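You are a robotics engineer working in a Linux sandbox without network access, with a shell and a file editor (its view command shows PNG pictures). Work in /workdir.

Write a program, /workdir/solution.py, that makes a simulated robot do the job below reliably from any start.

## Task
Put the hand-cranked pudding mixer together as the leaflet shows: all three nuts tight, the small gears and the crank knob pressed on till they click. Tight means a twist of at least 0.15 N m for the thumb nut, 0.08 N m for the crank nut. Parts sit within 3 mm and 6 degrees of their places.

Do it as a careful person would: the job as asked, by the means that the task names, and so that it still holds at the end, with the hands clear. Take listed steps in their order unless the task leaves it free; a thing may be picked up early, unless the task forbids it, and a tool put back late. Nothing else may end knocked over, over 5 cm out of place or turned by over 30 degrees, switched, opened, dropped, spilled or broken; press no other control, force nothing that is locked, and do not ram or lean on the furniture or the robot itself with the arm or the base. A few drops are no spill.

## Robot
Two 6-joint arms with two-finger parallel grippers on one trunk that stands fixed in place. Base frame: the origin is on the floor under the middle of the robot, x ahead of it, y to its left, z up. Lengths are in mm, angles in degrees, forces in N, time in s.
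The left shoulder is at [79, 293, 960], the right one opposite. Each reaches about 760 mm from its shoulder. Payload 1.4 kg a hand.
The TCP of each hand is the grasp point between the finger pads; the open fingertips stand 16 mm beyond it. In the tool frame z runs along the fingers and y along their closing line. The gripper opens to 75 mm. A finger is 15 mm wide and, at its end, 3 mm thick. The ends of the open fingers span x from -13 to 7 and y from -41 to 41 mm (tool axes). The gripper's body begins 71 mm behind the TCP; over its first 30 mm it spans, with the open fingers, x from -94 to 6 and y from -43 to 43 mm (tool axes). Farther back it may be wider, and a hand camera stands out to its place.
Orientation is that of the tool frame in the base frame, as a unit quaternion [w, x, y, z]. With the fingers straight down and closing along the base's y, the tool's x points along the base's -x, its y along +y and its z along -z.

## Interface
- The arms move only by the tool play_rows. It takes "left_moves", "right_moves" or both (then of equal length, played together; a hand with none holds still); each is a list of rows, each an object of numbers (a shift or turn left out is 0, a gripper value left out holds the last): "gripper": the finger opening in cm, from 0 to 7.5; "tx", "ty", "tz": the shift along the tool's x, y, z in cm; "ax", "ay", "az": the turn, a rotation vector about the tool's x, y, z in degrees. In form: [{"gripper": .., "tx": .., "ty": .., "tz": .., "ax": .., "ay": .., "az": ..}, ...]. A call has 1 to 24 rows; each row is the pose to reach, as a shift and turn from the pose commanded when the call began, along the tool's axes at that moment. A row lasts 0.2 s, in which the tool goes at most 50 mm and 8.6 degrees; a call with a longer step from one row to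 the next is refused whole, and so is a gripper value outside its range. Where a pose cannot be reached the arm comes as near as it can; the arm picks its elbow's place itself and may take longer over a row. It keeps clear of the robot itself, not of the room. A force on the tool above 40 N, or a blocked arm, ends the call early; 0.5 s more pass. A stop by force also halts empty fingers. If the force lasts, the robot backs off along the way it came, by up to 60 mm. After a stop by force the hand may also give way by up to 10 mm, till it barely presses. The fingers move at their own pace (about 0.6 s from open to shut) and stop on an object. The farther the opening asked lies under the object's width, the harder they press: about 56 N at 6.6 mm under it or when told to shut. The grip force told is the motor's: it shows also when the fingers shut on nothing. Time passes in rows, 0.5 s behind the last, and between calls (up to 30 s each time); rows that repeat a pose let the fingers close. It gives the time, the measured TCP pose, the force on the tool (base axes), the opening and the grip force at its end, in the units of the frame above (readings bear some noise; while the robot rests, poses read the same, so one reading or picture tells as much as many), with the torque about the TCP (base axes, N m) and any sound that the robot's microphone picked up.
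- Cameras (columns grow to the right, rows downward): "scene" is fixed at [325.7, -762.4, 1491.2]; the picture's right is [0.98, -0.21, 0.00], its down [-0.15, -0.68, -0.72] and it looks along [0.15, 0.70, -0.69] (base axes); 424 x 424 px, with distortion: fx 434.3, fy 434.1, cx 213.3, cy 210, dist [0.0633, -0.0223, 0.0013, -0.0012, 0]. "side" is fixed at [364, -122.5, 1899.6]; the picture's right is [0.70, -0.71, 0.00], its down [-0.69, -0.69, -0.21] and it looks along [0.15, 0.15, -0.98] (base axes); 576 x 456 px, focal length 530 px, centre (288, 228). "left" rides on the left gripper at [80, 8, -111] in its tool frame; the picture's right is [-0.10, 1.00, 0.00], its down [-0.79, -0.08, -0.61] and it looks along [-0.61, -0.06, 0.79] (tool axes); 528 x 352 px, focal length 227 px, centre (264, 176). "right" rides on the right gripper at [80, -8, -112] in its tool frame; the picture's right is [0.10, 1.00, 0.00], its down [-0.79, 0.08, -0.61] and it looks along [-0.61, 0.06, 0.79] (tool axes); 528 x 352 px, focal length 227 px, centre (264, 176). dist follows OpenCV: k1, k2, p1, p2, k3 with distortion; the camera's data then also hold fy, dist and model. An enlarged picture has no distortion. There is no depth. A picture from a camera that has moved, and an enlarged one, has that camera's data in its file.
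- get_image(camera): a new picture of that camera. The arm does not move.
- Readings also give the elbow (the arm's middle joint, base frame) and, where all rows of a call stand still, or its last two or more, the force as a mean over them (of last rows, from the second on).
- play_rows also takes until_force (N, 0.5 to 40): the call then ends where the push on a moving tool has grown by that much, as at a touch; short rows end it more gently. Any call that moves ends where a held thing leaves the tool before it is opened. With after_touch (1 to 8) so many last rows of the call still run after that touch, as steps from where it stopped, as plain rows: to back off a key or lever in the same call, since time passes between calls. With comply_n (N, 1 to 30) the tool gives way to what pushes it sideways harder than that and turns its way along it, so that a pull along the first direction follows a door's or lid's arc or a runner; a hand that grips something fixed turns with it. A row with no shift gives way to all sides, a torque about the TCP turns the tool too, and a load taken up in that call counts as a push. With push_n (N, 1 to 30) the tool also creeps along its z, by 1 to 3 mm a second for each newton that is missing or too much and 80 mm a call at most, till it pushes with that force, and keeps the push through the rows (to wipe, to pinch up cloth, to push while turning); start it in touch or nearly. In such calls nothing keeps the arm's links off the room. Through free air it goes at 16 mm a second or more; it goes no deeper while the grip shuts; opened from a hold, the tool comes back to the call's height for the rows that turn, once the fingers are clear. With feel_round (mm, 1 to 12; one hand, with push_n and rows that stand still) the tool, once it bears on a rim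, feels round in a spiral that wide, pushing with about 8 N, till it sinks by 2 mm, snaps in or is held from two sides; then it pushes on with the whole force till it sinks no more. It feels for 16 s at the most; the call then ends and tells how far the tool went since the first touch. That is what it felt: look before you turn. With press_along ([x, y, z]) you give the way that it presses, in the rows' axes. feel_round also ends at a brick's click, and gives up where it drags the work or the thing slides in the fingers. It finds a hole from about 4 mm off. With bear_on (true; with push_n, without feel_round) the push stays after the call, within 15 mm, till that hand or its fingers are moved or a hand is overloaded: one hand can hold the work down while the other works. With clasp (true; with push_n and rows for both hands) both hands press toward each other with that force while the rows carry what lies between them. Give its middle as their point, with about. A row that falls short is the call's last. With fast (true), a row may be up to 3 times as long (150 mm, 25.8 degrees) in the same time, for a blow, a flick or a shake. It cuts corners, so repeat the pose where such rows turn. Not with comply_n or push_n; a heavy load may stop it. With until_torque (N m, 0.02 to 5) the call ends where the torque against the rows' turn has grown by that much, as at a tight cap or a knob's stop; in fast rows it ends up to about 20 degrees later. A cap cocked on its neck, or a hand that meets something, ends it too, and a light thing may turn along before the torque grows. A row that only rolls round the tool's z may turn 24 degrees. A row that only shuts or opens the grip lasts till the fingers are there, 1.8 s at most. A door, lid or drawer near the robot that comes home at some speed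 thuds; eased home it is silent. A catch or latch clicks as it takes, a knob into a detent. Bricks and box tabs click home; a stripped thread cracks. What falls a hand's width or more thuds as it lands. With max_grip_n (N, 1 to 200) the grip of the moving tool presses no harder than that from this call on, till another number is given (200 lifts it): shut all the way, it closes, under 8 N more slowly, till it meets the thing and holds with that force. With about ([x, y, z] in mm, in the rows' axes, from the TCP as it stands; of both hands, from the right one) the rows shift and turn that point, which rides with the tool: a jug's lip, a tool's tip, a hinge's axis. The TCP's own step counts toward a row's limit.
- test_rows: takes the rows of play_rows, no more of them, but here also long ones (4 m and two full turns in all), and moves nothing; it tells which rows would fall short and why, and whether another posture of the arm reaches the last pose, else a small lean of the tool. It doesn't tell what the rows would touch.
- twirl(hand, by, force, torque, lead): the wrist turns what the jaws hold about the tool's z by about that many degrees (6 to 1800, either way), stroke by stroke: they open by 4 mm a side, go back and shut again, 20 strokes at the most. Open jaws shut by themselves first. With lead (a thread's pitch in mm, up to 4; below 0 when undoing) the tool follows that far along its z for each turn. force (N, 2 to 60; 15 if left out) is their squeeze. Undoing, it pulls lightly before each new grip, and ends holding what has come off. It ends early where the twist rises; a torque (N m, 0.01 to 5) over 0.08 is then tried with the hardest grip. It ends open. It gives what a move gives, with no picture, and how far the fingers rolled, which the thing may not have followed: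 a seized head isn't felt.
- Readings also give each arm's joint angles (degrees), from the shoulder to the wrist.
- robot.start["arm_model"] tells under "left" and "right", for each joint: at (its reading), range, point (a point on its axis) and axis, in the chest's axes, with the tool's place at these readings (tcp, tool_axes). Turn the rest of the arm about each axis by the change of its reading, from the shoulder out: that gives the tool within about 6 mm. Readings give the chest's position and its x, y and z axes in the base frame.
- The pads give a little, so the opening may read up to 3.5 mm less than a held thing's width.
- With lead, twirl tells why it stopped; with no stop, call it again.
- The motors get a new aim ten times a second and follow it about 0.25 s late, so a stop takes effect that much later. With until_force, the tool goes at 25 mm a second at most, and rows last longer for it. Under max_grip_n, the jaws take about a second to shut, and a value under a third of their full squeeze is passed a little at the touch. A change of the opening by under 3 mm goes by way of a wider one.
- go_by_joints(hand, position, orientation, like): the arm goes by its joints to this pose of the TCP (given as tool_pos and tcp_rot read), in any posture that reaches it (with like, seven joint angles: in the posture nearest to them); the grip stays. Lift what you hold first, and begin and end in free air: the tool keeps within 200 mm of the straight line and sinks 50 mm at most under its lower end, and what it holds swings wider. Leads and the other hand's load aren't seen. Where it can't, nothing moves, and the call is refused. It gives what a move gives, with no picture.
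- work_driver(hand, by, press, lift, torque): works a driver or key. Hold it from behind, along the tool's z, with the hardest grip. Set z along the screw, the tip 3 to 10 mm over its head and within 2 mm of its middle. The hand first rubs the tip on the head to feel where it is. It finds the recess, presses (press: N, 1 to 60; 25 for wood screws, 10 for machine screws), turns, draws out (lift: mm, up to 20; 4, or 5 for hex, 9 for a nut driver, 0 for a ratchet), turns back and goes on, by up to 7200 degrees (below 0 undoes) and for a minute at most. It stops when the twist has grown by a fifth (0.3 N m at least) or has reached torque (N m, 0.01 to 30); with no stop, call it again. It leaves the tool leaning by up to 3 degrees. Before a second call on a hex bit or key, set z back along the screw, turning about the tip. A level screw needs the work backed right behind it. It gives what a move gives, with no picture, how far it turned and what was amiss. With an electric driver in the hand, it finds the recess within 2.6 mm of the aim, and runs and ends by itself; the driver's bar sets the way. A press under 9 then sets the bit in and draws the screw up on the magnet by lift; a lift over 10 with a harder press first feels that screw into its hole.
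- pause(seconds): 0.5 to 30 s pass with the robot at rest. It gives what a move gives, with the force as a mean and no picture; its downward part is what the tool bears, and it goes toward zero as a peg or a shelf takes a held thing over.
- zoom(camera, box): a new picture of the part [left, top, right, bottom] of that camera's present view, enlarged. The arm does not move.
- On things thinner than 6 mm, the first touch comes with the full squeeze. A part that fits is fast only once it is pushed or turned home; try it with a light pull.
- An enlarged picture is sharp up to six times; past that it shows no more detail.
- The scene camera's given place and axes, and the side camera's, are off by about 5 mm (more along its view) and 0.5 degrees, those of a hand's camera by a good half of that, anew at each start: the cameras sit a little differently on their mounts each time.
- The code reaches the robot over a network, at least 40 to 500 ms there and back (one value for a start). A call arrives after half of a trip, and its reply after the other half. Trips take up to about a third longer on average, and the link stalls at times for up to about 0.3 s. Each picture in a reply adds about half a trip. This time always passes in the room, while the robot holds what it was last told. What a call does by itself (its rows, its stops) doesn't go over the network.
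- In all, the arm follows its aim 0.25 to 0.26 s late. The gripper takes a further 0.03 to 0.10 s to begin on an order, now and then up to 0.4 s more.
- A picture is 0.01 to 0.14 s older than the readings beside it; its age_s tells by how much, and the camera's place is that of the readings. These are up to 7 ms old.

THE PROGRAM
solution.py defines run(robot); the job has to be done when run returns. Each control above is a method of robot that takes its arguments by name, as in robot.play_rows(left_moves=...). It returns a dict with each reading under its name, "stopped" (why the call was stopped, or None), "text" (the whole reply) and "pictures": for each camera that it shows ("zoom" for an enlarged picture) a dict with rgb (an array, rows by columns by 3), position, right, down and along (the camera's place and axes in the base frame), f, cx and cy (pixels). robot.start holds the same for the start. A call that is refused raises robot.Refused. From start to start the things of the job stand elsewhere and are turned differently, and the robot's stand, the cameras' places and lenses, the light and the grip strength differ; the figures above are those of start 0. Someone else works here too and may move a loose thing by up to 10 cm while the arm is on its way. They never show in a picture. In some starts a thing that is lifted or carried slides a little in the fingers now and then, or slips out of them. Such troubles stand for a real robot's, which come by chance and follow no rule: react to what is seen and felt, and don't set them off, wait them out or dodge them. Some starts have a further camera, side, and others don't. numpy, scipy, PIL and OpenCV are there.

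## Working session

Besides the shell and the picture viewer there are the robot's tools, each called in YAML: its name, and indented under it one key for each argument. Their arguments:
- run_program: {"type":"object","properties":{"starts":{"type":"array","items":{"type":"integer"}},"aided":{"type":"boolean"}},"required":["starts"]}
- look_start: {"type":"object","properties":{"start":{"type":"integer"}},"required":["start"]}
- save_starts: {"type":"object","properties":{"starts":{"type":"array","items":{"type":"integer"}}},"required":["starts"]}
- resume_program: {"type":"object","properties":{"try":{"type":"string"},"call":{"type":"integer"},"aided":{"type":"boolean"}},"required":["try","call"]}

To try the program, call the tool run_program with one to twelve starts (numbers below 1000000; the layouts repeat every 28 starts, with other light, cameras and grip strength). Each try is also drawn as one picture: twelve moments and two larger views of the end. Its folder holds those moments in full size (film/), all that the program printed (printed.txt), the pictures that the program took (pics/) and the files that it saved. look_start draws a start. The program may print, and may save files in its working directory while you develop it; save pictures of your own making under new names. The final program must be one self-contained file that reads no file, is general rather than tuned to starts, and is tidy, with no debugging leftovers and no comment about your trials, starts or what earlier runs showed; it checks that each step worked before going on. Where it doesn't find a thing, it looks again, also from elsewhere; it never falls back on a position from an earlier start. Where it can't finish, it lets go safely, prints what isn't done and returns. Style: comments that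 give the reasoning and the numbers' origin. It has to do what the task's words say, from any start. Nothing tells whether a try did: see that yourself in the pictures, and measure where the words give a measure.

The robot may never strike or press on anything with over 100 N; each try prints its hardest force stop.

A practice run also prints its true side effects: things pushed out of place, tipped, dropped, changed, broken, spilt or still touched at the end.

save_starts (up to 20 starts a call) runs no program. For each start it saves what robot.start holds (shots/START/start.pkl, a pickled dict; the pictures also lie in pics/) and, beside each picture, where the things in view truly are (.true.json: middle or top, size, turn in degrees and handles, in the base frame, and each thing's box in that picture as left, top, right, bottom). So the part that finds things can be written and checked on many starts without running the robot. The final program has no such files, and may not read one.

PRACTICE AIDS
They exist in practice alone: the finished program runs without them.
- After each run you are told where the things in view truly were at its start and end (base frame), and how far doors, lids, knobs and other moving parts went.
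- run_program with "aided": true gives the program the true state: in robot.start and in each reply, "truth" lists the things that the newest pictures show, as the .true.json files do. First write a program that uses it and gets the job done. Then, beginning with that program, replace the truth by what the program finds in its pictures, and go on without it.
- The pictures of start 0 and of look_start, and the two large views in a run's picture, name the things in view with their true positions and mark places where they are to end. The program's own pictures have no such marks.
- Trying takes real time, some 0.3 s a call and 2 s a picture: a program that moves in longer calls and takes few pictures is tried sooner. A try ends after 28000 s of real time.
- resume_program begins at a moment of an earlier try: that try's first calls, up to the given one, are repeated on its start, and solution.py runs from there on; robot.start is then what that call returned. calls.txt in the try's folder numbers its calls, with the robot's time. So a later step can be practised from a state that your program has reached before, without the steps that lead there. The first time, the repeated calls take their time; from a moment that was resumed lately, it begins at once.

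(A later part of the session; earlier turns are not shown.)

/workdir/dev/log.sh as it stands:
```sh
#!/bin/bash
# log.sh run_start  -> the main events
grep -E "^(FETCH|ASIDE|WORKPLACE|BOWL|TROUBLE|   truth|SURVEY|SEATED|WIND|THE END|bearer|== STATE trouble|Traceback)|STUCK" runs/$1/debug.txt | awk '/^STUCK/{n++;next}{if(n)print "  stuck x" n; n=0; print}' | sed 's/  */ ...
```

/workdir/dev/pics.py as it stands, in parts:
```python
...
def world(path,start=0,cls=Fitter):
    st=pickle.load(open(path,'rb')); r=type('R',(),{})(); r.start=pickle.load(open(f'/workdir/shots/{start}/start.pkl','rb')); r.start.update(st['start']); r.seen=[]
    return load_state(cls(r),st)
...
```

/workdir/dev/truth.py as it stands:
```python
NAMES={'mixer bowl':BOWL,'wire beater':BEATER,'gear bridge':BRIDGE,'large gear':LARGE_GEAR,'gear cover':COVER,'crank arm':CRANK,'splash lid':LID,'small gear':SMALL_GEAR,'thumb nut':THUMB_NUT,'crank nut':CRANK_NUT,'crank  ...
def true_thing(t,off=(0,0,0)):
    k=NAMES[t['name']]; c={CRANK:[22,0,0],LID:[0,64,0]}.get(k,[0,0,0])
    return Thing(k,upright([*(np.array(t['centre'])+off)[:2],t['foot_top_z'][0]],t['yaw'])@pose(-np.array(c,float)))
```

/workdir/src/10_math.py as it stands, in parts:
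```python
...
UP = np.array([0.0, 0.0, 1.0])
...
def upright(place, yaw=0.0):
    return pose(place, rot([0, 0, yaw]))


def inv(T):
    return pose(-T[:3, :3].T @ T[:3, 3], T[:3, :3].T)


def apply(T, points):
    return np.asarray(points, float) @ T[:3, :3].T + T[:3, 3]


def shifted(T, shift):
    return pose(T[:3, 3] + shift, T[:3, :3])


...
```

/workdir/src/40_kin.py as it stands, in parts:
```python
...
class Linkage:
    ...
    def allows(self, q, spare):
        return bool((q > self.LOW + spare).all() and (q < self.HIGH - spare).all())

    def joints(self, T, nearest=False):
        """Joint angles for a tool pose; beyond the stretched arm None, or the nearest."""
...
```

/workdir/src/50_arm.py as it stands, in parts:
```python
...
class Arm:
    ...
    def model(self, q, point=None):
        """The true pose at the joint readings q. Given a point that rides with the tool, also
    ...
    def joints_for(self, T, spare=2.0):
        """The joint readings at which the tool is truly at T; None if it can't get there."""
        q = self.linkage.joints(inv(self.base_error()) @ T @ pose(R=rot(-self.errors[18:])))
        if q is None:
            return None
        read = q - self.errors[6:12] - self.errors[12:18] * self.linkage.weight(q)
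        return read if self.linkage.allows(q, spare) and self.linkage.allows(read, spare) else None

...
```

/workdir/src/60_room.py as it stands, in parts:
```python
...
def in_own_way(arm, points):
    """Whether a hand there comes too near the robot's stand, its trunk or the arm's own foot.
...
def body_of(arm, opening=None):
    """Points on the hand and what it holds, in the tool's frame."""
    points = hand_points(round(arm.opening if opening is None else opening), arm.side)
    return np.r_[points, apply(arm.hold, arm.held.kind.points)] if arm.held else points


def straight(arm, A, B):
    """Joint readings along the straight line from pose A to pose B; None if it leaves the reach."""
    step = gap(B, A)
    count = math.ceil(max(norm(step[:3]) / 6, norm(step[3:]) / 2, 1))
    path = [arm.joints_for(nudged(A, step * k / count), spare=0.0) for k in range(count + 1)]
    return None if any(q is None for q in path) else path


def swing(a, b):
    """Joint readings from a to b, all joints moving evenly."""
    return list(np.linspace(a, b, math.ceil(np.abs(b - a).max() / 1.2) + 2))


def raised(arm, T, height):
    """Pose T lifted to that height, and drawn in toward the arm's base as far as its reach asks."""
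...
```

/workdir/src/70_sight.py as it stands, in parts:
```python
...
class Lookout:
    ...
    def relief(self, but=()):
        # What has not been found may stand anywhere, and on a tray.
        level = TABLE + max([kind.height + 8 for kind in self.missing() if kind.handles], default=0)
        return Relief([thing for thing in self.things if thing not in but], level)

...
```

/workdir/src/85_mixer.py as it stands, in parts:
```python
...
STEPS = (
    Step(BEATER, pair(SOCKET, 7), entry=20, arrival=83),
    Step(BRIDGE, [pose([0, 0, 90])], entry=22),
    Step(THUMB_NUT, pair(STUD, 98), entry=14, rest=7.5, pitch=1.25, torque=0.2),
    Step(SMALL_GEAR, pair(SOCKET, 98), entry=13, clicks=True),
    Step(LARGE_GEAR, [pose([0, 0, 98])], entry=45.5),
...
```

```bash
cd /workdir && for s in 2 5 8 11; do echo "=== $s"; dev/log.sh 034_start$s 190; done
```

```text
=== 2
SURVEY off: ['splash lid (5, 0)', 'splash lid (5, 0)', 'beater (5, 0)', 'large gear (5, 1)'] missing []
WORKPLACE 2.3 [543. 105. 720.] [403. 60. 720.] 90 ['crank knob', 'small gear']
ASIDE small gear [369. 72. 720.] left 0 0 0.8 [420. 220. 720.] 123
TROUBLE the small gear is not where it was
== STATE trouble1 call 182 t 588
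 truth: mixer bowl [549.0, 99.0, 776.0] y-90.0 t0; small gear [280.0, -150.0, 728.0] y27.0 t0; small gear [346.0, 143.0, 728.0] y-178.0 t0
WORKPLACE 2.2 [543. 104. 721.] [418. 44. 721.] 90 ['crank knob']
ASIDE crank knob [374. 155. 720.] left 0 0 1.0 [400. 200. 720.] 135
BOWL [10.01 2.48 0.79 0. -0.12 -1.11]
FETCH beater [319. -322. 724.] right 0 0.5
SEATED beater 0.75 [0.27 0.41 -0.92 0.1 0. 0.14] true [-0. 0.5 0.] y180 t0
FETCH beater [615. -75. 720.] right 30 2.5
SEATED beater 0.74 [1.09 -0.84 -0.9 -0.06 -0.1 0.24] true [0. -0.4 0.] y-91 t0
FETCH bridge [372. 433. 724.] left 0 0.2
 stuck x12
TROUBLE the bridge does not go on
== STATE trouble2 call 427 t 938
 truth: mixer bowl [434.0, 42.0, 776.0] y-91.0 t0; gear bridge [438.0, 41.0, 862.0] y-84.0 t1
FETCH bridge [373. 433. 726.] left 0 0.2
FETCH thumb nut [302. -38. 720.] left 0 1.4
SEATED thumb nut 0.76 [0.06 0.07 0.14 0.27 0.06 0.1] true [0. -1.3 -0.] y110 t0
WIND left 0 220
ASIDE thumb nut [568. -301. 724.] right 0 1 5.4 [340. -120. 724.] 10
FETCH thumb nut [339. -120. 724.] right 0 0.4
 stuck x1
SEATED thumb nut 0.86 [-0.07 -0.08 0.37 0.15 0.14 -0.69] true [0.5 0.4 -0.] y-71 t0
WIND right 0 220
FETCH small gear [340. 148. 720.] right 0 1.0
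SEATED small gear 0.77 [0.02 -0.72 -0.06 0.66 0.16 -0.07] true [-0.3 0.6 0.5] y179 t0
FETCH small gear [276. -147. 720.] left 20 4.9
TROUBLE the left arm has no clear way to [279. -146. 768.]
== STATE trouble3 call 783 t 1684
 truth: mixer bowl [438.0, 43.0, 776.0] y-97.0 t0
FETCH small gear [276. -147. 720.] left 20 6.9
SEATED small gear 0.65 [-0.72 -0.3 0.68 0.07 0.04 -0.13] true [-0.8 0.1 0.5] y29 t0
FETCH large gear [672. -207. 720.] right 30 2.6
SEATED large gear 0.79 [0.05 -0.26 -0.84 -0.21 -0.25 -0.06] true [-0. 0. -0.] y0 t0
FETCH cover [438. -213. 724.] right 20 2.2
bearer 0.64 [-0.65 0.11 0.76 0.08 0.26 0.12]
FETCH crank arm [567. -398. 720.] right 20 1.9
SEATED crank arm 0.82 [-0.15 0.16 0.22 0.77 1.75 0.16] true [1.2 0.2 0.] y-1 t2
FETCH crank nut [296. 231. 720.] left 0 0.3
TROUBLE the left arm was stopped on its way: stopped in row 8 (left hand): the held thing left the tool; the commanded pose is now the measured one
== STATE trouble4 call 953 t 1891
 truth: mixer bowl [438.0, 43.0, 776.0] y-97.0 t0; crank nut [287.0, 179.0, 726.0] y163.0 t180
FETCH crank nut [279. 185. 720.] left 0 0.5
 stuck x1
SEATED crank nut 0.71 [-0.17 0.48 -8.58 0.45 0.87 0.16] true [-0. 0. -7.] y169 t179
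WIND left 10 220
TROUBLE the crank nut is no longer on its stud
== STATE trouble5 call 1010 t 1960
 truth: mixer bowl [438.0, 43.0, 776.0] y-97.0 t0; crank nut [438.0, 43.0, 859.0] y-93.0 t179
TROUBLE not to be found: crank nut
== STATE trouble6 call 1219 t 2223
 truth: mixer bowl [438.0, 43.0, 776.0] y-97.0 t0; crank nut [438.0, 43.0, 859.0] y-93.0 t179
TROUBLE not to be found: crank nut
== STATE trouble7 call 1429 t 2487
 truth: mixer bowl [438.0, 43.0, 776.0] y-97.0 t0; crank nut [438.0, 43.0, 859.0] y-93.0 t179
TROUBLE not to be found: crank nut
== STATE trouble8 call 1639 t 2760
 truth: mixer bowl [438.0, 43.0, 776.0] y-97.0 t0; crank nut [438.0, 43.0, 859.0] y-93.0 t179
TROUBLE not to be found: crank nut
== STATE trouble9 call 1849 t 3071
 truth: mixer bowl [438.0, 43.0, 776.0] y-97.0 t0; crank nut [438.0, 43.0, 859.0] y-93.0 t179
TROUBLE not to be found: crank nut
== STATE trouble10 call 2059 t 3462
 truth: mixer bowl [438.0, 43.0, 776.0] y-97.0 t0; crank nut [438.0, 43.0, 859.0] y-93.0 t179
TROUBLE not to be found: crank nut
== STATE trouble11 call 2269 t 3868
 truth: mixer bowl [438.0, 43.0, 776.0] y-97.0 t0; crank nut [438.0, 43.0, 859.0] y-93.0 t179
THE END ['crank nut', 'crank knob', 'splash lid']
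=== 5
SURVEY off: ['tray (19, 90)'] missing []
WORKPLACE 4.4 [539. 208. 720.] [384. 133. 720.] 90 ['thumb nut', 'large gear', 'small gear']
ASIDE thumb nut [297. 173. 720.] left 0 0 0.8 [400. 420. 724.] 62
ASIDE large gear [384. 230. 720.] left 0 0 2.2 [320. 280. 720.] 133
ASIDE small gear [397. 102. 720.] left 0 0 1.6 [460. 420. 724.] 64
BOWL [11.83 -3.74 0.22 0.02 -2.01 -2.3]
FETCH beater [535. -288. 720.] right 20 1.7
SEATED beater 0.81 [0.78 -0.83 -0.88 -0.12 -0.22 -0.13] true [-0.1 -0.6 0.] y-90 t0
FETCH beater [625. -168. 720.] right 30 2.5
SEATED beater 0.75 [1.16 -0.59 -0.78 -0.14 -0.11 0.21] true [0.1 -0.3 0.] y1 t0
FETCH bridge [310. 510. 724.] left 0 0.3
SEATED bridge 0.81 [0.43 -0.53 0.07 -0.35 0.09 0.06] true [0.1 -1. 0.] y-180 t0
FETCH thumb nut [356. -203. 724.] right 0 0.0
SEATED thumb nut 0.76 [-0. -0.26 -0.36 0.06 -0.16 0.1] true [0.7 -0.2 0.] y-90 t0
WIND left 0 220
FETCH thumb nut [399. 421. 726.] left 0 0.0
SEATED thumb nut 0.77 [-0.34 0.4 0.6 -0.05 -0.26 -0.23] true [0.8 -0.5 0.] y169 t0
WIND left 0 220
FETCH small gear [459. 420. 724.] left 0 0.2
SEATED small gear 0.8 [-0.55 -0.1 -0.09 0.09 -0.39 0.14] true [-0.2 -0.6 0.5] y91 t0
FETCH small gear [379. -58. 724.] left 0 0.6
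SEATED small gear 0.71 [0.2 -0.51 -0.21 0.28 0.11 -0.06] true [0.3 -0.6 0.5] y90 t0
FETCH large gear [320. 280. 720.] left 0 0.7
 stuck x1
SEATED large gear 0.78 [-0.31 0.06 -1.43 -0.08 -0. -0.32] true [0.1 -1. -0.] y60 t0
FETCH cover [445. -51. 724.] left 10 1.4
TROUBLE the left arm has no clear way to [397. 130. 900.]
== STATE trouble1 call 690 t 1562
 truth: mixer bowl [396.0, 129.0, 776.0] y-97.0 t0; gear cover [448.0, -52.0, 750.0] y-90.0 t0
TROUBLE the left arm has no clear way to [449. -50. 759.]
== STATE trouble2 call 692 t 1564
 truth: mixer bowl [396.0, 129.0, 776.0] y-97.0 t0; gear cover [448.0, -52.0, 762.0] y-90.0 t0
TROUBLE the left arm has no clear way to [449. -50. 759.]
== STATE trouble3 call 694 t 1566
 truth: mixer bowl [396.0, 129.0, 776.0] y-97.0 t0; gear cover [448.0, -52.0, 778.0] y-90.0 t0
TROUBLE the left arm has no clear way to [449. -50. 759.]
== STATE trouble4 call 696 t 1568
 truth: mixer bowl [396.0, 129.0, 776.0] y-97.0 t0; gear cover [447.0, -51.0, 791.0] y-90.0 t0
TROUBLE the left arm has no clear way to [449. -50. 759.]
== STATE trouble5 call 698 t 1570
 truth: mixer bowl [396.0, 129.0, 776.0] y-97.0 t0; gear cover [449.0, -53.0, 812.0] y-90.0 t1
TROUBLE the left arm has no clear way to [449. -50. 759.]
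== STATE trouble6 call 700 t 1572
 truth: mixer bowl [396.0, 129.0, 776.0] y-97.0 t0; gear cover [447.0, -51.0, 823.0] y-90.0 t0
TROUBLE the left arm has no clear way to [449. -50. 759.]
== STATE trouble7 call 701 t 1574
 truth: mixer bowl [396.0, 129.0, 776.0] y-97.0 t0; gear cover [448.0, -52.0, 828.0] y-90.0 t1
TROUBLE the left arm has no clear way to [449. -50. 759.]
== STATE trouble8 call 702 t 1575
 truth: mixer bowl [396.0, 129.0, 776.0] y-97.0 t0; gear cover [448.0, -52.0, 828.0] y-90.0 t1
THE END ['cover', 'crank arm', 'crank nut', 'crank knob', 'splash lid']
=== 8
SURVEY off: ['beater (6, 1)'] missing []
WORKPLACE 2.2 [550. 44. 720.] [395. 89. 720.] 75 ['crank nut']
ASIDE crank nut [326. 53. 720.] left 0 0 0.4 [420. 240. 724.] 33
TROUBLE the crank nut is not where it was
== STATE trouble1 call 182 t 634
 truth: mixer bowl [548.0, 44.0, 776.0] y-90.0 t0; crank nut [386.0, 6.0, 726.0] y33.0 t0
WORKPLACE 2.2 [550. 44. 720.] [395. 89. 720.] 75 ['crank nut']
ASIDE crank nut [386. 6. 720.] left 0 0 0.6 [420. 240. 724.] 63
BOWL [6.67 3.16 -0.54 0.16 0.07 1.34]
FETCH beater [287. -271. 720.] right 10 0.9
SEATED beater 0.73 [0.93 -0.81 -1.28 -0.13 -0.06 0.41] true [0.1 -0.6 0.] y-180 t0
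FETCH beater [697. -290. 720.] right 38 3.2
SEATED beater 0.72 [1.11 -0.93 -0.41 -0.18 -0.67 -0.29] true [0.1 -0.6 0.] y90 t0
FETCH bridge [340. 330. 724.] left 0 0.1
FETCH thumb nut [365. -440. 720.] right 0 0.0
SEATED thumb nut 0.77 [0.24 -0.09 -0.73 -0.02 -0.22 0.46] true [-0.1 0.1 0.] y110 t0
WIND left 0 220
FETCH thumb nut [303. -3. 720.] right 45 7.4
SEATED thumb nut 0.75 [-0.08 -1.01 -0.31 0.1 0.19 -0.03] true [-0.4 -1.3 0.] y70 t0
WIND left 0 220
FETCH small gear [622. -262. 720.] right 20 1.7
 stuck x1
SEATED small gear 0.61 [0.92 -0.09 0.37 0. 0.04 0.41] true [0.8 0. 0.5] y0 t0
FETCH small gear [378. -369. 724.] right 20 4.5
SEATED small gear 0.61 [0.4 -0.42 0.65 -0.04 0. 0.32] true [0.4 -0.8 0.5] y90 t0
FETCH large gear [651. -196. 720.] right 30 2.6
SEATED large gear 0.64 [-0.03 -0.45 -0.93 -0.14 -0.43 0.16] true [0.3 -1. 0.] y180 t0
FETCH cover [446. -298. 724.] right 20 2.2
bearer 0.62 [-0.03 0.04 0.14 0.13 -0.19 0.34]
FETCH crank arm [481. -416. 720.] right 10 2.2
 stuck x12
TROUBLE the crank arm does not go on
== STATE trouble2 call 883 t 1785
 truth: mixer bowl [402.0, 93.0, 776.0] y-105.0 t0; crank arm [398.0, 74.0, 864.0] y-105.0 t3
bearer 0.64 [-0.23 0.43 0.69 0.51 0.13 0.11]
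FETCH crank arm [482. -414. 721.] right 10 4.2
 stuck x12
TROUBLE the crank arm does not go on
== STATE trouble3 call 1029 t 1994
 truth: mixer bowl [402.0, 93.0, 776.0] y-105.0 t0; crank arm [395.0, 71.0, 863.0] y-104.0 t3
bearer 0.61 [-0.33 0.41 0.79 0.45 -0.01 1.1]
FETCH crank arm [486. -412. 721.] right 38 6.9
 stuck x12
TROUBLE the crank arm does not go on
== STATE trouble4 call 1174 t 2190
 truth: mixer bowl [402.0, 93.0, 776.0] y-105.0 t0; crank arm [397.0, 64.0, 868.0] y-103.0 t1
bearer 0.64 [-0.42 0.55 0.77 0.41 0.27 -0.53]
FETCH crank arm [477. -412. 720.] right 38 8.9
 stuck x12
TROUBLE the crank arm does not go on
== STATE trouble5 call 1319 t 2369
 truth: mixer bowl [402.0, 93.0, 776.0] y-105.0 t0; crank arm [396.0, 66.0, 863.0] y-103.0 t1
bearer 0.58 [-1.2 0.31 1.09 0.31 0.42 -0.71]
FETCH crank arm [478. -413. 720.] right 10 7.4
 stuck x12
TROUBLE the crank arm does not go on
== STATE trouble6 call 1464 t 2567
 truth: mixer bowl [402.0, 93.0, 776.0] y-105.0 t0; crank arm [396.0, 75.0, 865.0] y-105.0 t3
bearer 0.64 [-0.55 0.67 0.89 0.54 0.28 0.85]
ASIDE crank arm [479. -413. 721.] right 0 1 7.6 [308. 1. 720.] -112
ASIDE crank arm [310. 4. 718.] left 0 1 5.8 [356. 278. 724.] 81
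TROUBLE the left arm has no clear way to [289. -42. 769.]
== STATE trouble7 call 1500 t 2618
 truth: mixer bowl [402.0, 93.0, 776.0] y-105.0 t0
bearer 0.63 [-0.44 0.62 0.63 0.55 0.3 0.1]
ASIDE crank arm [310. 4. 718.] left -12 1 6.7 [356. 278. 724.] 81
FETCH crank arm [357. 276. 724.] left 0 0.7
 stuck x4
SEATED crank arm 0.81 [-0.55 0.71 -0.58 -0.48 -0.92 0.04] true [-1.8 0.2 -1.] y-1 t2
FETCH crank nut [418. 240. 725.] left 0 1.6
 stuck x1
SEATED crank nut 0.85 [0.82 0.96 0.11 -0.13 0.1 0.4] true [0. 0. 0.] y30 t0
WIND left 0 220
bearer 0.65 [1.11 -0.72 -0.41 0.25 -0.22 -1.32]
FETCH crank knob [402. -43. 720.] right 0 2.1
TROUBLE the crank knob is not where it was
== STATE trouble8 call 1742 t 3110
 truth: mixer bowl [403.0, 94.0, 776.0] y-105.0 t0; crank knob [400.0, -43.0, 738.0] y-13.0 t0
bearer 0.66 [0.9 -0.69 -0.41 0.24 -0.23 -0.08]
FETCH crank knob [402. -44. 720.] right 0 4.2
TROUBLE the crank knob is not where it was
== STATE trouble9 call 1766 t 3156
 truth: mixer bowl [403.0, 94.0, 776.0] y-105.0 t0; crank knob [400.0, -43.0, 738.0] y-13.0 t0
bearer 0.67 [0.95 -0.69 -0.41 0.43 -0.26 0.1]
FETCH crank knob [401. -45. 720.] right 53 4.8
 stuck x1
TROUBLE the bowl is not where it was
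== STATE trouble10 call 1819 t 3269
 truth: mixer bowl [401.0, 94.0, 776.0] y-106.0 t0; crank knob [396.0, 46.0, 881.0] y-73.0 t2
bearer 0.7 [1.06 -0.08 -0.8 0.55 0.02 9.33]
FETCH crank knob [403. -45. 720.] right 0 6.2
TROUBLE the crank knob is not where it was
== STATE trouble11 call 1839 t 3316
 truth: mixer bowl [401.0, 94.0, 776.0] y-106.0 t0; crank knob [400.0, -44.0, 738.0] y-13.0 t0
bearer 0.69 [0.97 -0.07 -0.88 0.37 -0.08 0.1]
FETCH crank knob [401. -45. 720.] right 50 6.7
TROUBLE the right arm has no clear way to [406. -54. 784.]
== STATE trouble12 call 1860 t 3360
 truth: mixer bowl [401.0, 94.0, 776.0] y-106.0 t0
bearer 0.67 [1.08 -0.11 -0.98 0.45 -0.08 -0.07]
FETCH crank knob [401. -45. 720.] right 50 6.8
FETCH splash lid [470. 372. 724.] left 0 0.1
TROUBLE the left arm has no clear way to [465. 76. 880.]
== STATE trouble13 call 1911 t 3446
 truth: mixer bowl [401.0, 94.0, 776.0] y-106.0 t0; splash lid [434.0, 368.0, 738.0] y-86.0 t0; splash lid [532.0, 376.0, 748.0] y-86.0 t0
FETCH splash lid [371. 365. 724.] left 0 0.1
TROUBLE the left arm has no clear way to [465. 77. 882.]
== STATE trouble14 call 1931 t 3479
 truth: mixer bowl [401.0, 94.0, 776.0] y-106.0 t0; splash lid [433.0, 369.0, 749.0] y-86.0 t0; splash lid [529.0, 376.0, 738.0] y-86.0 t0
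FETCH splash lid [370. 363. 724.] left 0 0.3
TROUBLE the left arm has no clear way to [465. 77. 882.]
== STATE trouble15 call 1951 t 3514
 truth: mixer bowl [401.0, 94.0, 776.0] y-106.0 t0; splash lid [433.0, 368.0, 749.0] y-86.0 t0; splash lid [529.0, 376.0, 738.0] y-86.0 t0
FETCH splash lid [467. 370. 725.] left 0 0.3
TROUBLE the left arm has no clear way to [466. 77. 881.]
== STATE trouble16 call 1971 t 3547
 truth: mixer bowl [401.0, 94.0, 776.0] y-106.0 t0; splash lid [432.0, 369.0, 738.0] y-86.0 t0; splash lid [530.0, 375.0, 748.0] y-86.0 t0
FETCH splash lid [468. 371. 725.] left 0 1.6
TROUBLE the left arm has no clear way to [464. 76. 882.]
== STATE trouble17 call 1991 t 3585
 truth: mixer bowl [401.0, 94.0, 776.0] y-106.0 t0; splash lid [432.0, 369.0, 738.0] y-86.0 t0; splash lid [529.0, 376.0, 747.0] y-86.0 t0
FETCH splash lid [370. 364. 724.] left 0 1.5
TROUBLE the left arm has no clear way to [464. 76. 882.]
== STATE trouble18 call 2011 t 3619
 truth: mixer bowl [401.0, 94.0, 776.0] y-106.0 t0; splash lid [433.0, 369.0, 748.0] y-86.0 t0; splash lid [529.0, 376.0, 738.0] y-86.0 t0
FETCH splash lid [370. 363. 724.] left 0 1.7
TROUBLE the left arm has no clear way to [464. 76. 882.]
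== STATE trouble19 call 2031 t 3656
 truth: mixer bowl [401.0, 94.0, 776.0] y-106.0 t0; splash lid [432.0, 370.0, 749.0] y-86.0 t0; splash lid [529.0, 376.0, 738.0] y-86.0 t0
FETCH splash lid [369. 365. 724.] left 0 1.7
SEATED splash lid 0.77 [-1.05 0.76 -1.47 -0.58 -0.93 0.58] true [-1.7 1.1 -0.5] y0 t0
FETCH splash lid [467. 370. 724.] left 0 1.9
TROUBLE the splash lid can't be made out in the fingers
== STATE trouble20 call 2112 t 3849
 truth: mixer bowl [401.0, 94.0, 776.0] y-106.0 t0; splash lid [461.0, 75.0, 818.0] y-106.0 t0; splash lid [343.0, 113.0, 819.0] y74.0 t2
THE END ['splash lid']
=== 11
SURVEY off: ['beater (8, 0)'] missing []
WORKPLACE 3.9 [600. 31. 720.] [415. 61. 720.] 68 ['crank knob', 'large gear']
ASIDE large gear [402. -11. 720.] left 0 0 2.1 [400. 220. 720.] 54
ASIDE crank knob [432. 134. 720.] left 0 0 2.0 [520. 280. 724.] 30
BOWL [12.46 -9.89 0. -0.31 -1.95 -2.98]
FETCH beater [458. -272. 724.] right 0 0.3
SEATED beater 0.79 [0.27 0.86 -1.1 0.06 -0.05 -0.03] true [-0.2 0.3 0.] y-1 t0
FETCH beater [722. -194. 720.] right 45 3.9
SEATED beater 0.64 [1.39 -0.43 -0.4 -0.22 -0.68 0.35] true [-0.2 0.7 0.] y90 t0
FETCH bridge [473. 383. 724.] left 0 0.2
 stuck x1
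FETCH thumb nut [474. -171. 724.] right 0 0.0
 stuck x3
SEATED thumb nut 0.85 [0.71 -1.37 -1.18 0.15 -0.26 1.2] true [-0.8 -0.8 0.] y51 t0
WIND right 0 220
TROUBLE the thumb nut does not wind down
== STATE trouble1 call 548 t 1179
 truth: mixer bowl [430.0, 44.0, 776.0] y-118.0 t0
WIND right 0 220
TROUBLE the thumb nut does not wind down
== STATE trouble2 call 682 t 1332
 truth: mixer bowl [427.0, 39.0, 776.0] y-119.0 t0
WIND right 0 220
TROUBLE the thumb nut does not wind down
== STATE trouble3 call 816 t 1472
 truth: mixer bowl [425.0, 34.0, 776.0] y-120.0 t0
WORKPLACE 0.1 [423. 37. 720.] [403. 52. 720.] 60 []
BOWL [1.77 2.38 0.75 0.68 -0.54 0.01]
WIND right 0 220
FETCH thumb nut [416. -143. 724.] right 30 5.0
SEATED thumb nut 0.81 [0.57 1.02 -0.62 0.27 0.16 0.91] true [-0.5 -0.3 -0.] y30 t0
WIND left 0 220
FETCH small gear [466. -414. 720.] right 0 1.2
SEATED small gear 0.65 [0.77 -0.01 -0.23 0.24 0.27 -0.1] true [-1. 0.2 0.5] y59 t0
FETCH small gear [379. -72. 720.] right 45 6.6
TROUBLE the small gear can't be made out in the fingers
== STATE trouble4 call 1043 t 1822
 truth: mixer bowl [412.0, 54.0, 776.0] y-128.0 t0; small gear [389.0, 26.0, 827.0] y127.0 t0; small gear [435.0, 81.0, 833.0] y22.0 t1
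FETCH small gear [376. -72. 720.] right 45 8.6
TROUBLE the small gear can't be made out in the fingers
== STATE trouble5 call 1083 t 1876
 truth: mixer bowl [412.0, 54.0, 776.0] y-128.0 t0; small gear [389.0, 26.0, 827.0] y127.0 t0; small gear [435.0, 80.0, 833.0] y22.0 t1
FETCH small gear [375. -72. 720.] right 45 8.8
TROUBLE the small gear can't be made out in the fingers
== STATE trouble6 call 1123 t 1930
 truth: mixer bowl [413.0, 55.0, 776.0] y-128.0 t0; small gear [390.0, 26.0, 827.0] y128.0 t0; small gear [436.0, 82.0, 833.0] y51.0 t0
ASIDE small gear [374. -68. 720.] right 53 0 17.3 [580. 120. 720.] -7
FETCH small gear [579. 122. 721.] left 20 2.2
SEATED small gear 0.69 [0.45 -0.03 0.53 -0.17 -0.08 -0.36] true [0.2 -0.7 0.5] y89 t0
FETCH large gear [401. 220. 719.] left 0 0.4
SEATED large gear 0.65 [-0.25 -0.11 -0.73 0.27 0. 0.04] true [-0. -0. -0.] y-60 t0
FETCH cover [549. -199. 724.] right 10 1.2
bearer 0.67 [-0.52 0.24 0.41 -0.13 0.66 0.46]
FETCH crank arm [568. -417. 720.] right 20 3.0
 stuck x9
SEATED crank arm 0.73 [-0.54 -0.61 0.44 -0.22 1.33 -0.42] true [2.2 -0.1 -1.] y0 t2
FETCH crank nut [382. 342. 720.] left 0 0.1
SEATED crank nut 0.87 [-0.17 0.28 0.72 0.52 0.06 -0.08] true [-0.6 0.8 0.] y-131 t0
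WIND left 10 220
bearer 0.63 [0.93 -0.16 0.02 0.28 2.35 -0.1]
FETCH crank knob [520. 280. 724.] left 0 0.3
SEATED crank knob 0.68 [0.64 -0.36 -0.88 0.15 2.2 1.87] true [0.9 -0. -0.3] y-79 t2
FETCH splash lid [511. 413. 724.] left 20 1.9
TROUBLE the splash lid can't be made out in the fingers
== STATE trouble7 call 1563 t 2618
 truth: mixer bowl [413.0, 55.0, 776.0] y-129.0 t0; splash lid [464.0, 17.0, 830.0] y-128.0 t1; splash lid [674.0, 393.0, 738.0] y-95.0 t0
FETCH splash lid [512. 410. 724.] left 20 2.9
TROUBLE the splash lid can't be made out in the fingers
== STATE trouble8 call 1595 t 2660
 truth: mixer bowl [413.0, 55.0, 776.0] y-129.0 t0; splash lid [462.0, 16.0, 830.0] y-129.0 t0; splash lid [674.0, 393.0, 738.0] y-95.0 t0
FETCH splash lid [513. 410. 724.] left 0 2.1
TROUBLE the left arm has no clear way to [459. 17. 882.]
== STATE trouble9 call 1617 t 2684
 truth: mixer bowl [413.0, 55.0, 776.0] y-129.0 t0; splash lid [583.0, 403.0, 755.0] y-96.0 t1; splash lid [674.0, 393.0, 738.0] y-95.0 t0
FETCH splash lid [513. 413. 725.] left 20 3.7
TROUBLE the left arm has no clear way to [459. 18. 884.]
== STATE trouble10 call 1638 t 2709
 truth: mixer bowl [413.0, 55.0, 776.0] y-129.0 t0; splash lid [577.0, 405.0, 748.0] y-95.0 t0; splash lid [674.0, 393.0, 738.0] y-95.0 t0
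FETCH splash lid [516. 417. 726.] left 20 3.9
TROUBLE the splash lid can't be made out in the fingers
== STATE trouble11 call 1672 t 2748
 truth: mixer bowl [413.0, 55.0, 776.0] y-129.0 t0; splash lid [463.0, 16.0, 831.0] y-128.0 t1; splash lid [674.0, 393.0, 738.0] y-95.0 t0
FETCH splash lid [514. 413. 724.] left 20 4.4
TROUBLE the splash lid can't be made out in the fingers
== STATE trouble12 call 1705 t 2798
 truth: mixer bowl [413.0, 55.0, 776.0] y-128.0 t0; splash lid [463.0, 16.0, 828.0] y-129.0 t1; splash lid [674.0, 393.0, 738.0] y-95.0 t0
FETCH splash lid [516. 416. 724.] left 20 4.6
TROUBLE the splash lid can't be made out in the fingers
== STATE trouble13 call 1745 t 2863
 truth: mixer bowl [413.0, 55.0, 776.0] y-128.0 t0; splash lid [464.0, 18.0, 820.0] y-128.0 t1; splash lid [674.0, 393.0, 738.0] y-95.0 t0
FETCH splash lid [515. 415. 724.] left 20 4.9
TROUBLE the splash lid can't be made out in the fingers
== STATE trouble14 call 1776 t 2902
 truth: mixer bowl [413.0, 55.0, 776.0] y-128.0 t0; splash lid [463.0, 17.0, 829.0] y-128.0 t0; splash lid [674.0, 393.0, 738.0] y-95.0 t0
THE END ['splash lid']
```

View /workdir/start0/pics/000_scene.png

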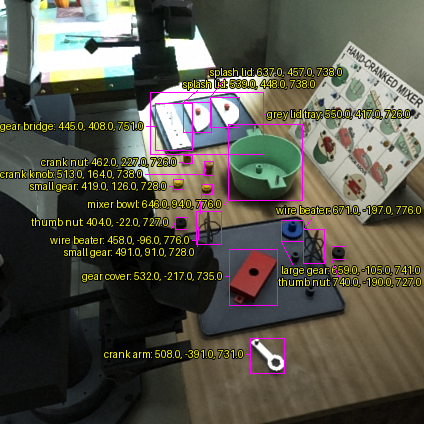

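```bash
cd /workdir && cat dev/orb.py | head -12; cat > /tmp/w1.py <<'EOF'
exec(open('/workdir/dev/pics.py').read())
def diag(arm,T,relief,margin,opening=None,least=0.):
    start, body = arm.T, body_of(arm, max(arm.opening, opening or 0))
    def room(path, beside, floor=0.0):
        places = [apply(arm.model(q), body) for q in path[::3] + path[-1:]]
        own=any(in_own_way(arm, points) for points in places[1:-1])
        return own,round(min(min(relief.room(points, beside), points[:, 2].min() - floor) for points in places),1)
    print('start',start[:3,3].round(),arm.linkage.joints(arm.read,True).round(),'goal',T[:3,3].round(),arm.joints_for(T))
    for bulge in (0, 25):
        for height in [-1000] + [max(start[2, 3], T[2, 3]) + more for more in (0, 20, 45, 80, 120, 180, 250)]:
            A,B=raised(arm, start, height),raised(arm, T, height)
            up, down = straight(arm, start, A), straight(arm, B, T)
            if up is None: up = [arm.linkage.joints(arm.read, nearest=True)]; print('noup')
            if down is None: print(bulge,height,'no down'); continue
            halfway = (up[-1] + down[0]) / 2 + bulge * np.array([0, 0.5, -1, 0.3, 0, 0])
            across = swing(up[-1], halfway) + swing(halfway, down[0])
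            print(bulge,round(height),A[:3,3].round(),B[:3,3].round(),arm.linkage.allows(halfway,0),'across',room(across,14,least-margin),'up',room(up,2),room(up[:1],2),'down',room(down,2),room(down[-1:],2))
L=world('/workdir/runs/034_start5/state_trouble1.pkl'); a=L.busy
step=STEPS[5]
for spin in (0,180):
    seat=step.seats[0]@upright([0,0,0],spin)
    T=shifted(L.bowl.T@seat,(step.arrival+12)*UP)@inv(a.hold)
    if a.joints_for(T) is not None: diag(a,T,L.relief([a.held]),15)
print([ (t.kind.name,t.T[:3,3].round().tolist()) for t in L.things])
EOF
OMP_NUM_THREADS=1 timeout 300 python3 /tmp/w1.py
```

```text
exec(open('/workdir/dev/lib.py').read()); exec(open('/workdir/dev/ba.py').read())
np.set_printoptions(suppress=True,linewidth=250,precision=2)
def orbits(name,runs=None):
    """[(truth pose, [views])]"""
    res=[]
    for f in sorted(glob.glob('/workdir/runs/*/out.pkl')):
        if runs and not any(r in f for r in runs): continue
        out=pickle.load(open(f,'rb'))
        if not isinstance(out,dict) or 'off' not in out: continue
        O=[o for o in out['orbit'] if o[2]['name']==name]
        if not O: continue
        t=O[0][2]; T=upright([*(np.array(t['centre'])+out['off'])[:2],t['foot_top_z'][0]],t['yaw'])
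start [449. -51. 762.] [-43.  72.  40.  61.  82.  43.] goal [397. 130. 900.] [-28.94  24.81  91.25  60.07  80.8   64.66]
0 -1000 [449. -51. 762.] [397. 130. 900.] True across (False, -80.9) up (False, 14.7) (False, 14.7) down (False, 12.5) (False, 12.5)
0 900 [433. -37. 900.] [397. 130. 900.] True across (False, 12.4) up (False, -11.8) (False, 14.7) down (False, 12.5) (False, 12.5)
0 920 [413. -19. 920.] [397. 130. 920.] True across (False, 32.4) up (False, -47.0) (False, 14.7) down (False, 12.5) (False, 12.5)
0 945 [408. -14. 945.] [397. 130. 945.] True across (False, 57.4) up (False, -46.6) (False, 14.7) down (False, 12.5) (False, 12.5)
0 980 [351.  37. 980.] [397. 130. 980.] True across (False, 92.4) up (False, -65.7) (False, 14.7) down (False, 12.5) (False, 12.5)
0 1020 [ 334.   53. 1020.] [ 380.  138. 1020.] True across (False, 132.3) up (False, -65.7) (False, 14.7) down (False, 12.5) (False, 12.5)
0 1080 [449. -51. 762.] [397. 130. 900.] True across (False, -80.9) up (False, 14.7) (False, 14.7) down (False, 12.5) (False, 12.5)
0 1150 [449. -51. 762.] [397. 130. 900.] True across (False, -80.9) up (False, 14.7) (False, 14.7) down (False, 12.5) (False, 12.5)
25 -1000 [449. -51. 762.] [397. 130. 900.] True across (False, -80.9) up (False, 14.7) (False, 14.7) down (False, 12.5) (False, 12.5)
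25 900 [433. -37. 900.] [397. 130. 900.] True across (False, 12.4) up (False, -11.8) (False, 14.7) down (False, 12.5) (False, 12.5)
25 920 [413. -19. 920.] [397. 130. 920.] True across (False, 32.4) up (False, -47.0) (False, 14.7) down (False, 12.5) (False, 12.5)
25 945 [408. -14. 945.] [397. 130. 945.] True across (False, 57.4) up (False, -46.6) (False, 14.7) down (False, 12.5) (False, 12.5)
25 980 [351.  37. 980.] [397. 130. 980.] True across (False, 92.4) up (False, -65.7) (False, 14.7) down (False, 12.5) (False, 12.5)
25 1020 [ 334.   53. 1020.] [ 380.  138. 1020.] False across (False, 132.3) up (False, -65.7) (False, 14.7) down (False, 12.5) (False, 12.5)
25 1080 [449. -51. 762.] [397. 130. 900.] True across (False, -80.9) up (False, 14.7) (False, 14.7) down (False, 12.5) (False, 12.5)
25 1150 [449. -51. 762.] [397. 130. 900.] True across (False, -80.9) up (False, 14.7) (False, 14.7) down (False, 12.5) (False, 12.5)
start [449. -51. 762.] [-43.  72.  40.  61.  82.  43.] goal [396. 127. 900.] [ -25.15   24.64   91.55   66.61   99.9  -111.46]
0 -1000 [449. -51. 762.] [396. 127. 900.] True across (False, -85.5) up (False, 14.7) (False, 14.7) down (False, 12.5) (False, 12.5)
0 900 [433. -37. 900.] [396. 127. 900.] True across (False, 12.4) up (False, -11.8) (False, 14.7) down (False, 12.5) (False, 12.5)
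0 920 [413. -19. 920.] [396. 127. 920.] True across (False, 32.4) up (False, -47.0) (False, 14.7) down (False, 12.5) (False, 12.5)
0 945 [408. -14. 945.] [396. 127. 945.] True across (False, 57.4) up (False, -46.6) (False, 14.7) down (False, 12.5) (False, 12.5)
0 980 [351.  37. 980.] [396. 127. 980.] True across (False, 87.1) up (False, -65.7) (False, 14.7) down (False, 12.5) (False, 12.5)
0 1020 [ 334.   53. 1020.] [396. 127. 900.] True across (False, 12.4) up (False, -65.7) (False, 14.7) down (False, 12.5) (False, 12.5)
0 1080 [449. -51. 762.] [396. 127. 900.] True across (False, -85.5) up (False, 14.7) (False, 14.7) down (False, 12.5) (False, 12.5)
0 1150 [449. -51. 762.] [396. 127. 900.] True across (False, -85.5) up (False, 14.7) (False, 14.7) down (False, 12.5) (False, 12.5)
25 -1000 [449. -51. 762.] [396. 127. 900.] True across (False, -81.3) up (False, 14.7) (False, 14.7) down (False, 12.5) (False, 12.5)
25 900 [433. -37. 900.] [396. 127. 900.] True across (False, 12.4) up (False, -11.8) (False, 14.7) down (False, 12.5) (False, 12.5)
25 920 [413. -19. 920.] [396. 127. 920.] True across (False, 32.4) up (False, -47.0) (False, 14.7) down (False, 12.5) (False, 12.5)
25 945 [408. -14. 945.] [396. 127. 945.] True across (False, 57.4) up (False, -46.6) (False, 14.7) down (False, 12.5) (False, 12.5)
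25 980 [351.  37. 980.] [396. 127. 980.] True across (False, 92.4) up (False, -65.7) (False, 14.7) down (False, 12.5) (False, 12.5)
25 1020 [ 334.   53. 1020.] [396. 127. 900.] True across (False, 12.4) up (False, -65.7) (False, 14.7) down (False, 12.5) (False, 12.5)
25 1080 [449. -51. 762.] [396. 127. 900.] True across (False, -81.3) up (False, 14.7) (False, 14.7) down (False, 12.5) (False, 12.5)
25 1150 [449. -51. 762.] [396. 127. 900.] True across (False, -81.3) up (False, 14.7) (False, 14.7) down (False, 12.5) (False, 12.5)
[('bowl', [396.0, 129.0, 721.0]), ('tray', [434.0, -109.0, 720.0]), ('tray', [414.0, 510.0, 720.0]), ('cover', [449.0, -51.0, 724.0]), ('splash lid', [343.0, 542.0, 724.0]), ('splash lid', [444.0, 543.0, 724.0]), ('bridge', [396.0, 129.0, 811.0]), ('crank nut', [549.0, 402.0, 724.0]), ('beater', [400.0, 164.0, 728.0]), ('thumb nut', [410.0, 239.0, 820.0]), ('crank knob', [400.0, 288.0, 720.0]), ('holder tube', [536.0, -182.0, 724.0]), ('crank arm', [465.0, -270.0, 720.0]), ('holder tube', [536.0, -86.0, 724.0]), ('beater', [391.0, 93.0, 728.0]), ('small gear', [401.0, 164.0, 819.0]), ('large gear', [396.0, 129.0, 819.0]), ('thumb nut', [382.0, 18.0, 819.0]), ('small gear', [392.0, 93.0, 819.0])]
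```

```bash
cd /workdir && grep -n "" runs/034_start2/calls.txt | sed -n '948,957p' | cut -c1-420; grep -B14 -A6 "held thing left" runs/034_start2/debug.txt | cut -c1-260 | head -40; python3 - <<'EOF'
exec(open('/workdir/dev/pics.py').read())
L=world('/workdir/runs/034_start2/state_trouble4.pkl'); a=L.busy
print(a.T.round(2), a.held.T[:3,3], (a.T@a.hold)[:3,3])
EOF
for s in 2 5 8 11; do echo == $s; grep -E "^held" runs/034_start$s/debug.txt | tr -d '[]' | awk '{d=sqrt($3*$3+$4*$4+$5*$5); r=sqrt($6*$6+$7*$7+$8*$8); if(d>3||r>5) print NR, $0}' | head -12; done
```

```text
948:948 1534.5 s zoom
949:949 1535.6 s play_rows
950:950 1536.9 s play_rows
951:951 1538.0 s play_rows
952:952 1538.2 s zoom
953:953 1540.7 s play_rows
954:954 1541.9 s pause
955:955 1543.0 s play_rows
956:956 1544.5 s play_rows
957:957 1547.1 s play_rows
  at [-0.78  0.47  0.82  0.16  0.22  0.09] F [5.5 5.5 0. ] true [ 0.1  1.1 -0. ] y-1 t1
held 0.71 [ 0.02 -0.   -0.08  0.03  0.09 -0.02] 14.7
mixer 0.74 [ 0.02 -0.71 -0.96 -0.07  0.08 -0.02] 718.8
  at [ 0.46 -0.39  0.53 -0.27 -0.18  0.1 ] F [3.7 4.3 5. ] true [ 1.  -0.4  0. ] y-1 t1
mixer 0.61 [ 0.07 -0.13  0.71 -0.4  -0.03  0.15] 719.5
SEATED crank arm 0.82 [-0.15  0.16  0.22  0.77  1.75  0.16] true [1.2 0.2 0. ] y-1 t2
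== STATE crankarm0 call 940 t 1877
FETCH crank nut [296. 231. 720.] left 0 0.3
look crank nut 0.77 [-0.74  0.73  1.53  0.02  0.27 -0.21]
down [-0.12 -1.37  0.26  0.08 -0.21  0.13]
look crank nut 0.74 [ 0.28  0.5   0.51  0.2  -0.    0.06]
down [-0.61 -0.89 -1.13  0.15  0.01  0.27]
shut [-0.32 -0.5  -1.53  0.07  0.16  0.38] 22.6 57.2
held 0.74 [-0.03  0.11  0.9  -0.14 -0.18 -0.56] 22.6
   >> 953 play_rows stopped in row 8 (left hand): the held thing left the tool; the commanded pose is now the measured one
TROUBLE the left arm was stopped on its way: stopped in row 8 (left hand): the held thing left the tool; the commanded pose is now the measured one
== STATE trouble4 call 953 t 1891
   truth: mixer bowl [438.0, 43.0, 776.0] y-97.0 t0; crank nut [287.0, 179.0, 726.0] y163.0 t180
mixer 0.65 [-0.35  1.07  1.42  0.24 -0.11  0.22] 720.9
  seen crank nut 0.64 [279. 185. 720.] -7 
FETCH crank nut [279. 185. 720.] left 0 0.5
look crank nut 0.63 [ 1.38 -0.79 -1.2  -0.02  0.06  0.11]
[[ -0.81   0.58   0.   300.86]
 [  0.58   0.81   0.   230.59]
 [ -0.     0.    -1.   882.94]
 [  0.     0.     0.     1.  ]] [295.36 232.13 722.04] [300.16 231.23 864.07]
== 2
== 5
== 8
52 held 0.74  2.68  0.26 10.46 -0.25  0.45  0.05 58.1
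113 held 0.69 -2.94 -0.1   3.88  0.18 -0.18  0.02 14.6
133 held 0.66 -2.41  1.11  3.47 -1.55  0.01  1.87 14.6
209 held 0.25 -25.35   0.29  25.82   0.71 -31.15  -2.7  22.1
244 held 0.54 -5.09 -1.82 -1.67 -3.56  3.99  0.42 18.2
245 held 0.43 -9.61 -0.22  3.3  -0.27  5.08  0.9  18.2
246 held 0.39 -2.29  0.4  -2.36 -3.05  2.27  0.7  18.2
== 11
```

```bash
cd /workdir && awk '/FETCH crank arm/{n++} n==1||n==3' runs/034_start8/debug.txt | grep -E "FETCH|  at|STUCK|^held" | sed 's/  */ /g; s/\[ /[/g; s/ \]/]/g' | awk '/^held/{h=$0;next} /^ at/{print $0, "|", substr(h,1,9); next} /FETCH/{print}' | cut -c1-170 | head -36; echo; awk '/FETCH crank arm/{n++} /FETCH crank nut/{n=0} n==1' runs/034_start11/debug.txt | grep -E "FETCH|  at|STUCK|^held" | sed 's/  */ /g; s/\[ /[/g; s/ \]/]/g' | awk '/^held/{h=$0;next} /^ at/{print $0, "|", substr(h,1,9); next} /FETCH/{print}' | cut -c1-170; echo;  awk '/FETCH crank arm/{n++} /FETCH crank nut/{n=0} n==6' runs/034_start8/debug.txt | grep -E "FETCH|  at|STUCK|^held" | sed 's/  */ /g; s/\[ /[/g; s/ \]/]/g' | awk '/^held/{h=$0;next} /^ at/{print $0, "|", substr(h,1,9); next} /FETCH/{print}' | cut -c1-170
```

```text
FETCH crank arm [481. -416. 720.] right 10 2.2
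 at [0.05 -0.61 12.72 -0.19 -0.77 0.24] F [1.6 1.1 12.5] true [1.6 -1.3 9.] y-1 t3 | held 0.63
 at [-0.76 -0.04 12.54 -0.13 -0.48 -0.12] F [1.1 1.3 13.2] true [-0.5 -1.4 9.] y-1 t3 | held 0.62
 at [-0.43 0.26 12.59 -0.17 -0.51 -0.06] F [1.3 1.1 12.4] true [0.6 -0.9 9.] y-1 t3 | held 0.62
 at [-0.88 0.18 12.69 -0.15 -0.26 0.11] F [0.4 1.4 12.9] true [-0.3 -1.1 9.] y-1 t3 | held 0.63
 at [-0.4 -1.06 12.7 -0.13 -0.49 0.06] F [1.3 1.1 12.3] true [0.4 -2. 9.] y-1 t3 | held 0.62
 at [-0.69 0.67 12.48 -0.11 -0.36 0.08] F [1. 2.1 12.] true [-0. -0.4 9.] y-1 t3 | held 0.62
 at [-0.38 -1.13 12.66 -0.06 -0.36 0.04] F [0. -0.6 11.8] true [0.1 -2.1 9.] y-1 t3 | held 0.61
 at [-0.47 0.33 12.64 -0.14 -0.53 0.12] F [0.9 0.8 12.4] true [0.6 -0.2 9.] y-1 t3 | held 0.59
 at [-0.68 0.23 12.56 0.01 -0.24 0.13] F [1.4 1.3 12.9] true [-0.3 -0.6 9.] y-1 t3 | held 0.59
 at [-1.17 0.24 12.56 -0.16 -0.06 0.28] F [0.2 1. 13.5] true [-0.6 -0. 9.] y0 t2 | held 0.6 
 at [-0.67 -0.67 12.57 -0.29 -0.31 -0.13] F [0.5 0. 9.8] true [0.2 -0.5 9.] y-1 t3 | held 0.59
 at [-1.1 -1.05 12.64 -0.2 -0.44 -0.05] F [1.2 1.2 13.4] true [-0.9 -1.1 9.] y-1 t3 | held 0.61
FETCH crank arm [486. -412. 721.] right 38 6.9
 at [3.31 -1.64 9.7 0.11 -1.75 0.47] F [-1.3 -1.5 5.5] true [-1. -1.9 9.] y1 t2 | held 0.62
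 at [2.23 -2.63 9.46 1.33 -0.96 -0.19] F [-2.5 -1.1 4.4] true [-1.7 -3.5 9.] y0 t1 | held 0.6 
 at [0.26 -2.26 9.26 1.04 -0.88 -0.03] F [-3.6 -2.8 4.6] true [-3.9 -3. 9.] y0 t1 | held 0.58
 at [1.14 -1.8 9.26 1.1 -1.18 0.1] F [-0.2 -0.9 6.9] true [-3.9 -3. 9.] y0 t1 | held 0.59
 at [1.07 -1.39 9.15 0.9 -1.01 0.08] F [-1. -0.9 5.5] true [-3.2 -2.1 9.] y0 t1 | held 0.6 
 at [1.86 -1.7 9.3 1.14 -1.22 0.04] F [0.4 -0.7 6.4] true [-3. -2.1 9.] y0 t1 | held 0.59
 at [2.48 -1.88 9.59 0.19 -1.41 0.48] F [-1. -0.9 6.2] true [-1.8 -2.4 9.] y1 t1 | held 0.62
 at [1.22 -2.17 9.23 1.12 -1.24 -0.16] F [-0.5 -1.3 5.] true [-3.7 -3.3 9.] y0 t1 | held 0.6 
 at [4.09 -2.8 8.98 -1.24 -1.39 0.72] F [0.1 -1.3 5.3] true [-1.5 -3.7 9.] y0 t1 | held 0.65
 at [5.01 -0.68 7.76 0.27 -1.65 0.43] F [0.9 0.7 4.] true [-4.9 -2.6 9.] y0 t2 | held 0.64
 at [4.08 -1. 7.88 -0.44 -1.41 0.66] F [-0.8 -0.3 2.5] true [-5.9 -2.8 9.] y0 t2 | held 0.64
 at [4.02 -1.04 7.93 0.02 -1.63 0.75] F [-0.7 0.8 3.6] true [-5.9 -2.5 9.] y1 t2 | held 0.63

FETCH crank arm [568. -417. 720.] right 20 3.0
 at [0.81 0.25 9.16 0.06 -0.24 -0.29] F [1.3 0.8 7.9] true [0.8 0.4 10.] y-1 t1 | held 0.66
 at [-0.72 -0.76 9.24 0.1 -0.49 -0.27] F [2.2 2.5 10.] true [-1.7 -0.6 10.] y-1 t1 | held 0.66
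 at [-1.46 0.19 9.21 0.04 -0.32 0.05] F [-3.9 -3.6 7.] true [-1.8 0.1 10.] y0 t1 | held 0.66
 at [-2.52 0.98 9.26 -0.08 0.38 0.06] F [-4.4 -4.5 5.8] true [-2.6 1.2 9.] y0 t0 | held 0.68
 at [-0.63 -0.62 9.27 0.15 -0.17 -0.14] F [1.7 2.5 7.9] true [-0.8 -1.2 10.] y0 t1 | held 0.69
 at [-0.31 -0.75 9.2 0.15 -0.33 0.02] F [2.5 1.5 9.4] true [-0.9 -0.5 10.] y0 t1 | held 0.69
 at [-0.57 1. 9.12 -0.12 -0.36 0.02] F [2.2 2.9 10.6] true [-1.3 0.9 10.] y0 t1 | held 0.7 
 at [-0.12 -0.53 9.47 -0.08 -0.58 -0.17] F [1.8 2.8 10.2] true [-0.4 0. 10.] y-1 t1 | held 0.68
 at [-0.53 -0.05 9.08 0.06 -0.36 -0.06] F [-3.8 -4. 7.] true [-0.6 -0.2 10.] y0 t1 | held 0.68
 at [0.81 -0.24 3.56 0.13 0.11 0.01] F [0.8 1.7 0.1] true [0.2 -0.1 4.] y0 t0 | held 0.63
 at [-1.06 -0.04 -0.55 0.06 -0.22 -0.12] F [1.7 2.2 7.] true [-0.6 0.1 -0.] y0 t0 | held 0.65

FETCH crank arm [357. 276. 724.] left 0 0.7
 at [0.06 0.88 9.28 -0.58 -1.12 -0.37] F [1.4 -3.2 10.6] true [0.2 0.7 9.] y-1 t1 | held 0.75
 at [0.25 1.37 9.41 -0.67 -1.73 -0.02] F [1. -4.4 10.2] true [0.2 1.6 9.] y0 t2 | held 0.75
 at [0.22 1.33 9.42 -0.59 -2.41 -0.34] F [-0.3 -2.8 11.3] true [-0.6 0.3 9.] y-1 t3 | held 0.74
 at [0.78 0.1 9.63 -0.47 -1.55 -0.17] F [0.4 -2.4 10.] true [-0.1 -0.3 9.] y0 t1 | held 0.75
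 at [-0. 1.42 4.04 -0.02 0.23 -0.06] F [0.6 0.6 0.6] true [-0.8 1.1 4.] y0 t0 | held 0.78
 at [0.28 0.07 -0.39 -0.01 0.12 -0.1] F [1.3 -2.8 8.4] true [-0.8 -0.7 0.] y-1 t0 | held 0.74
```

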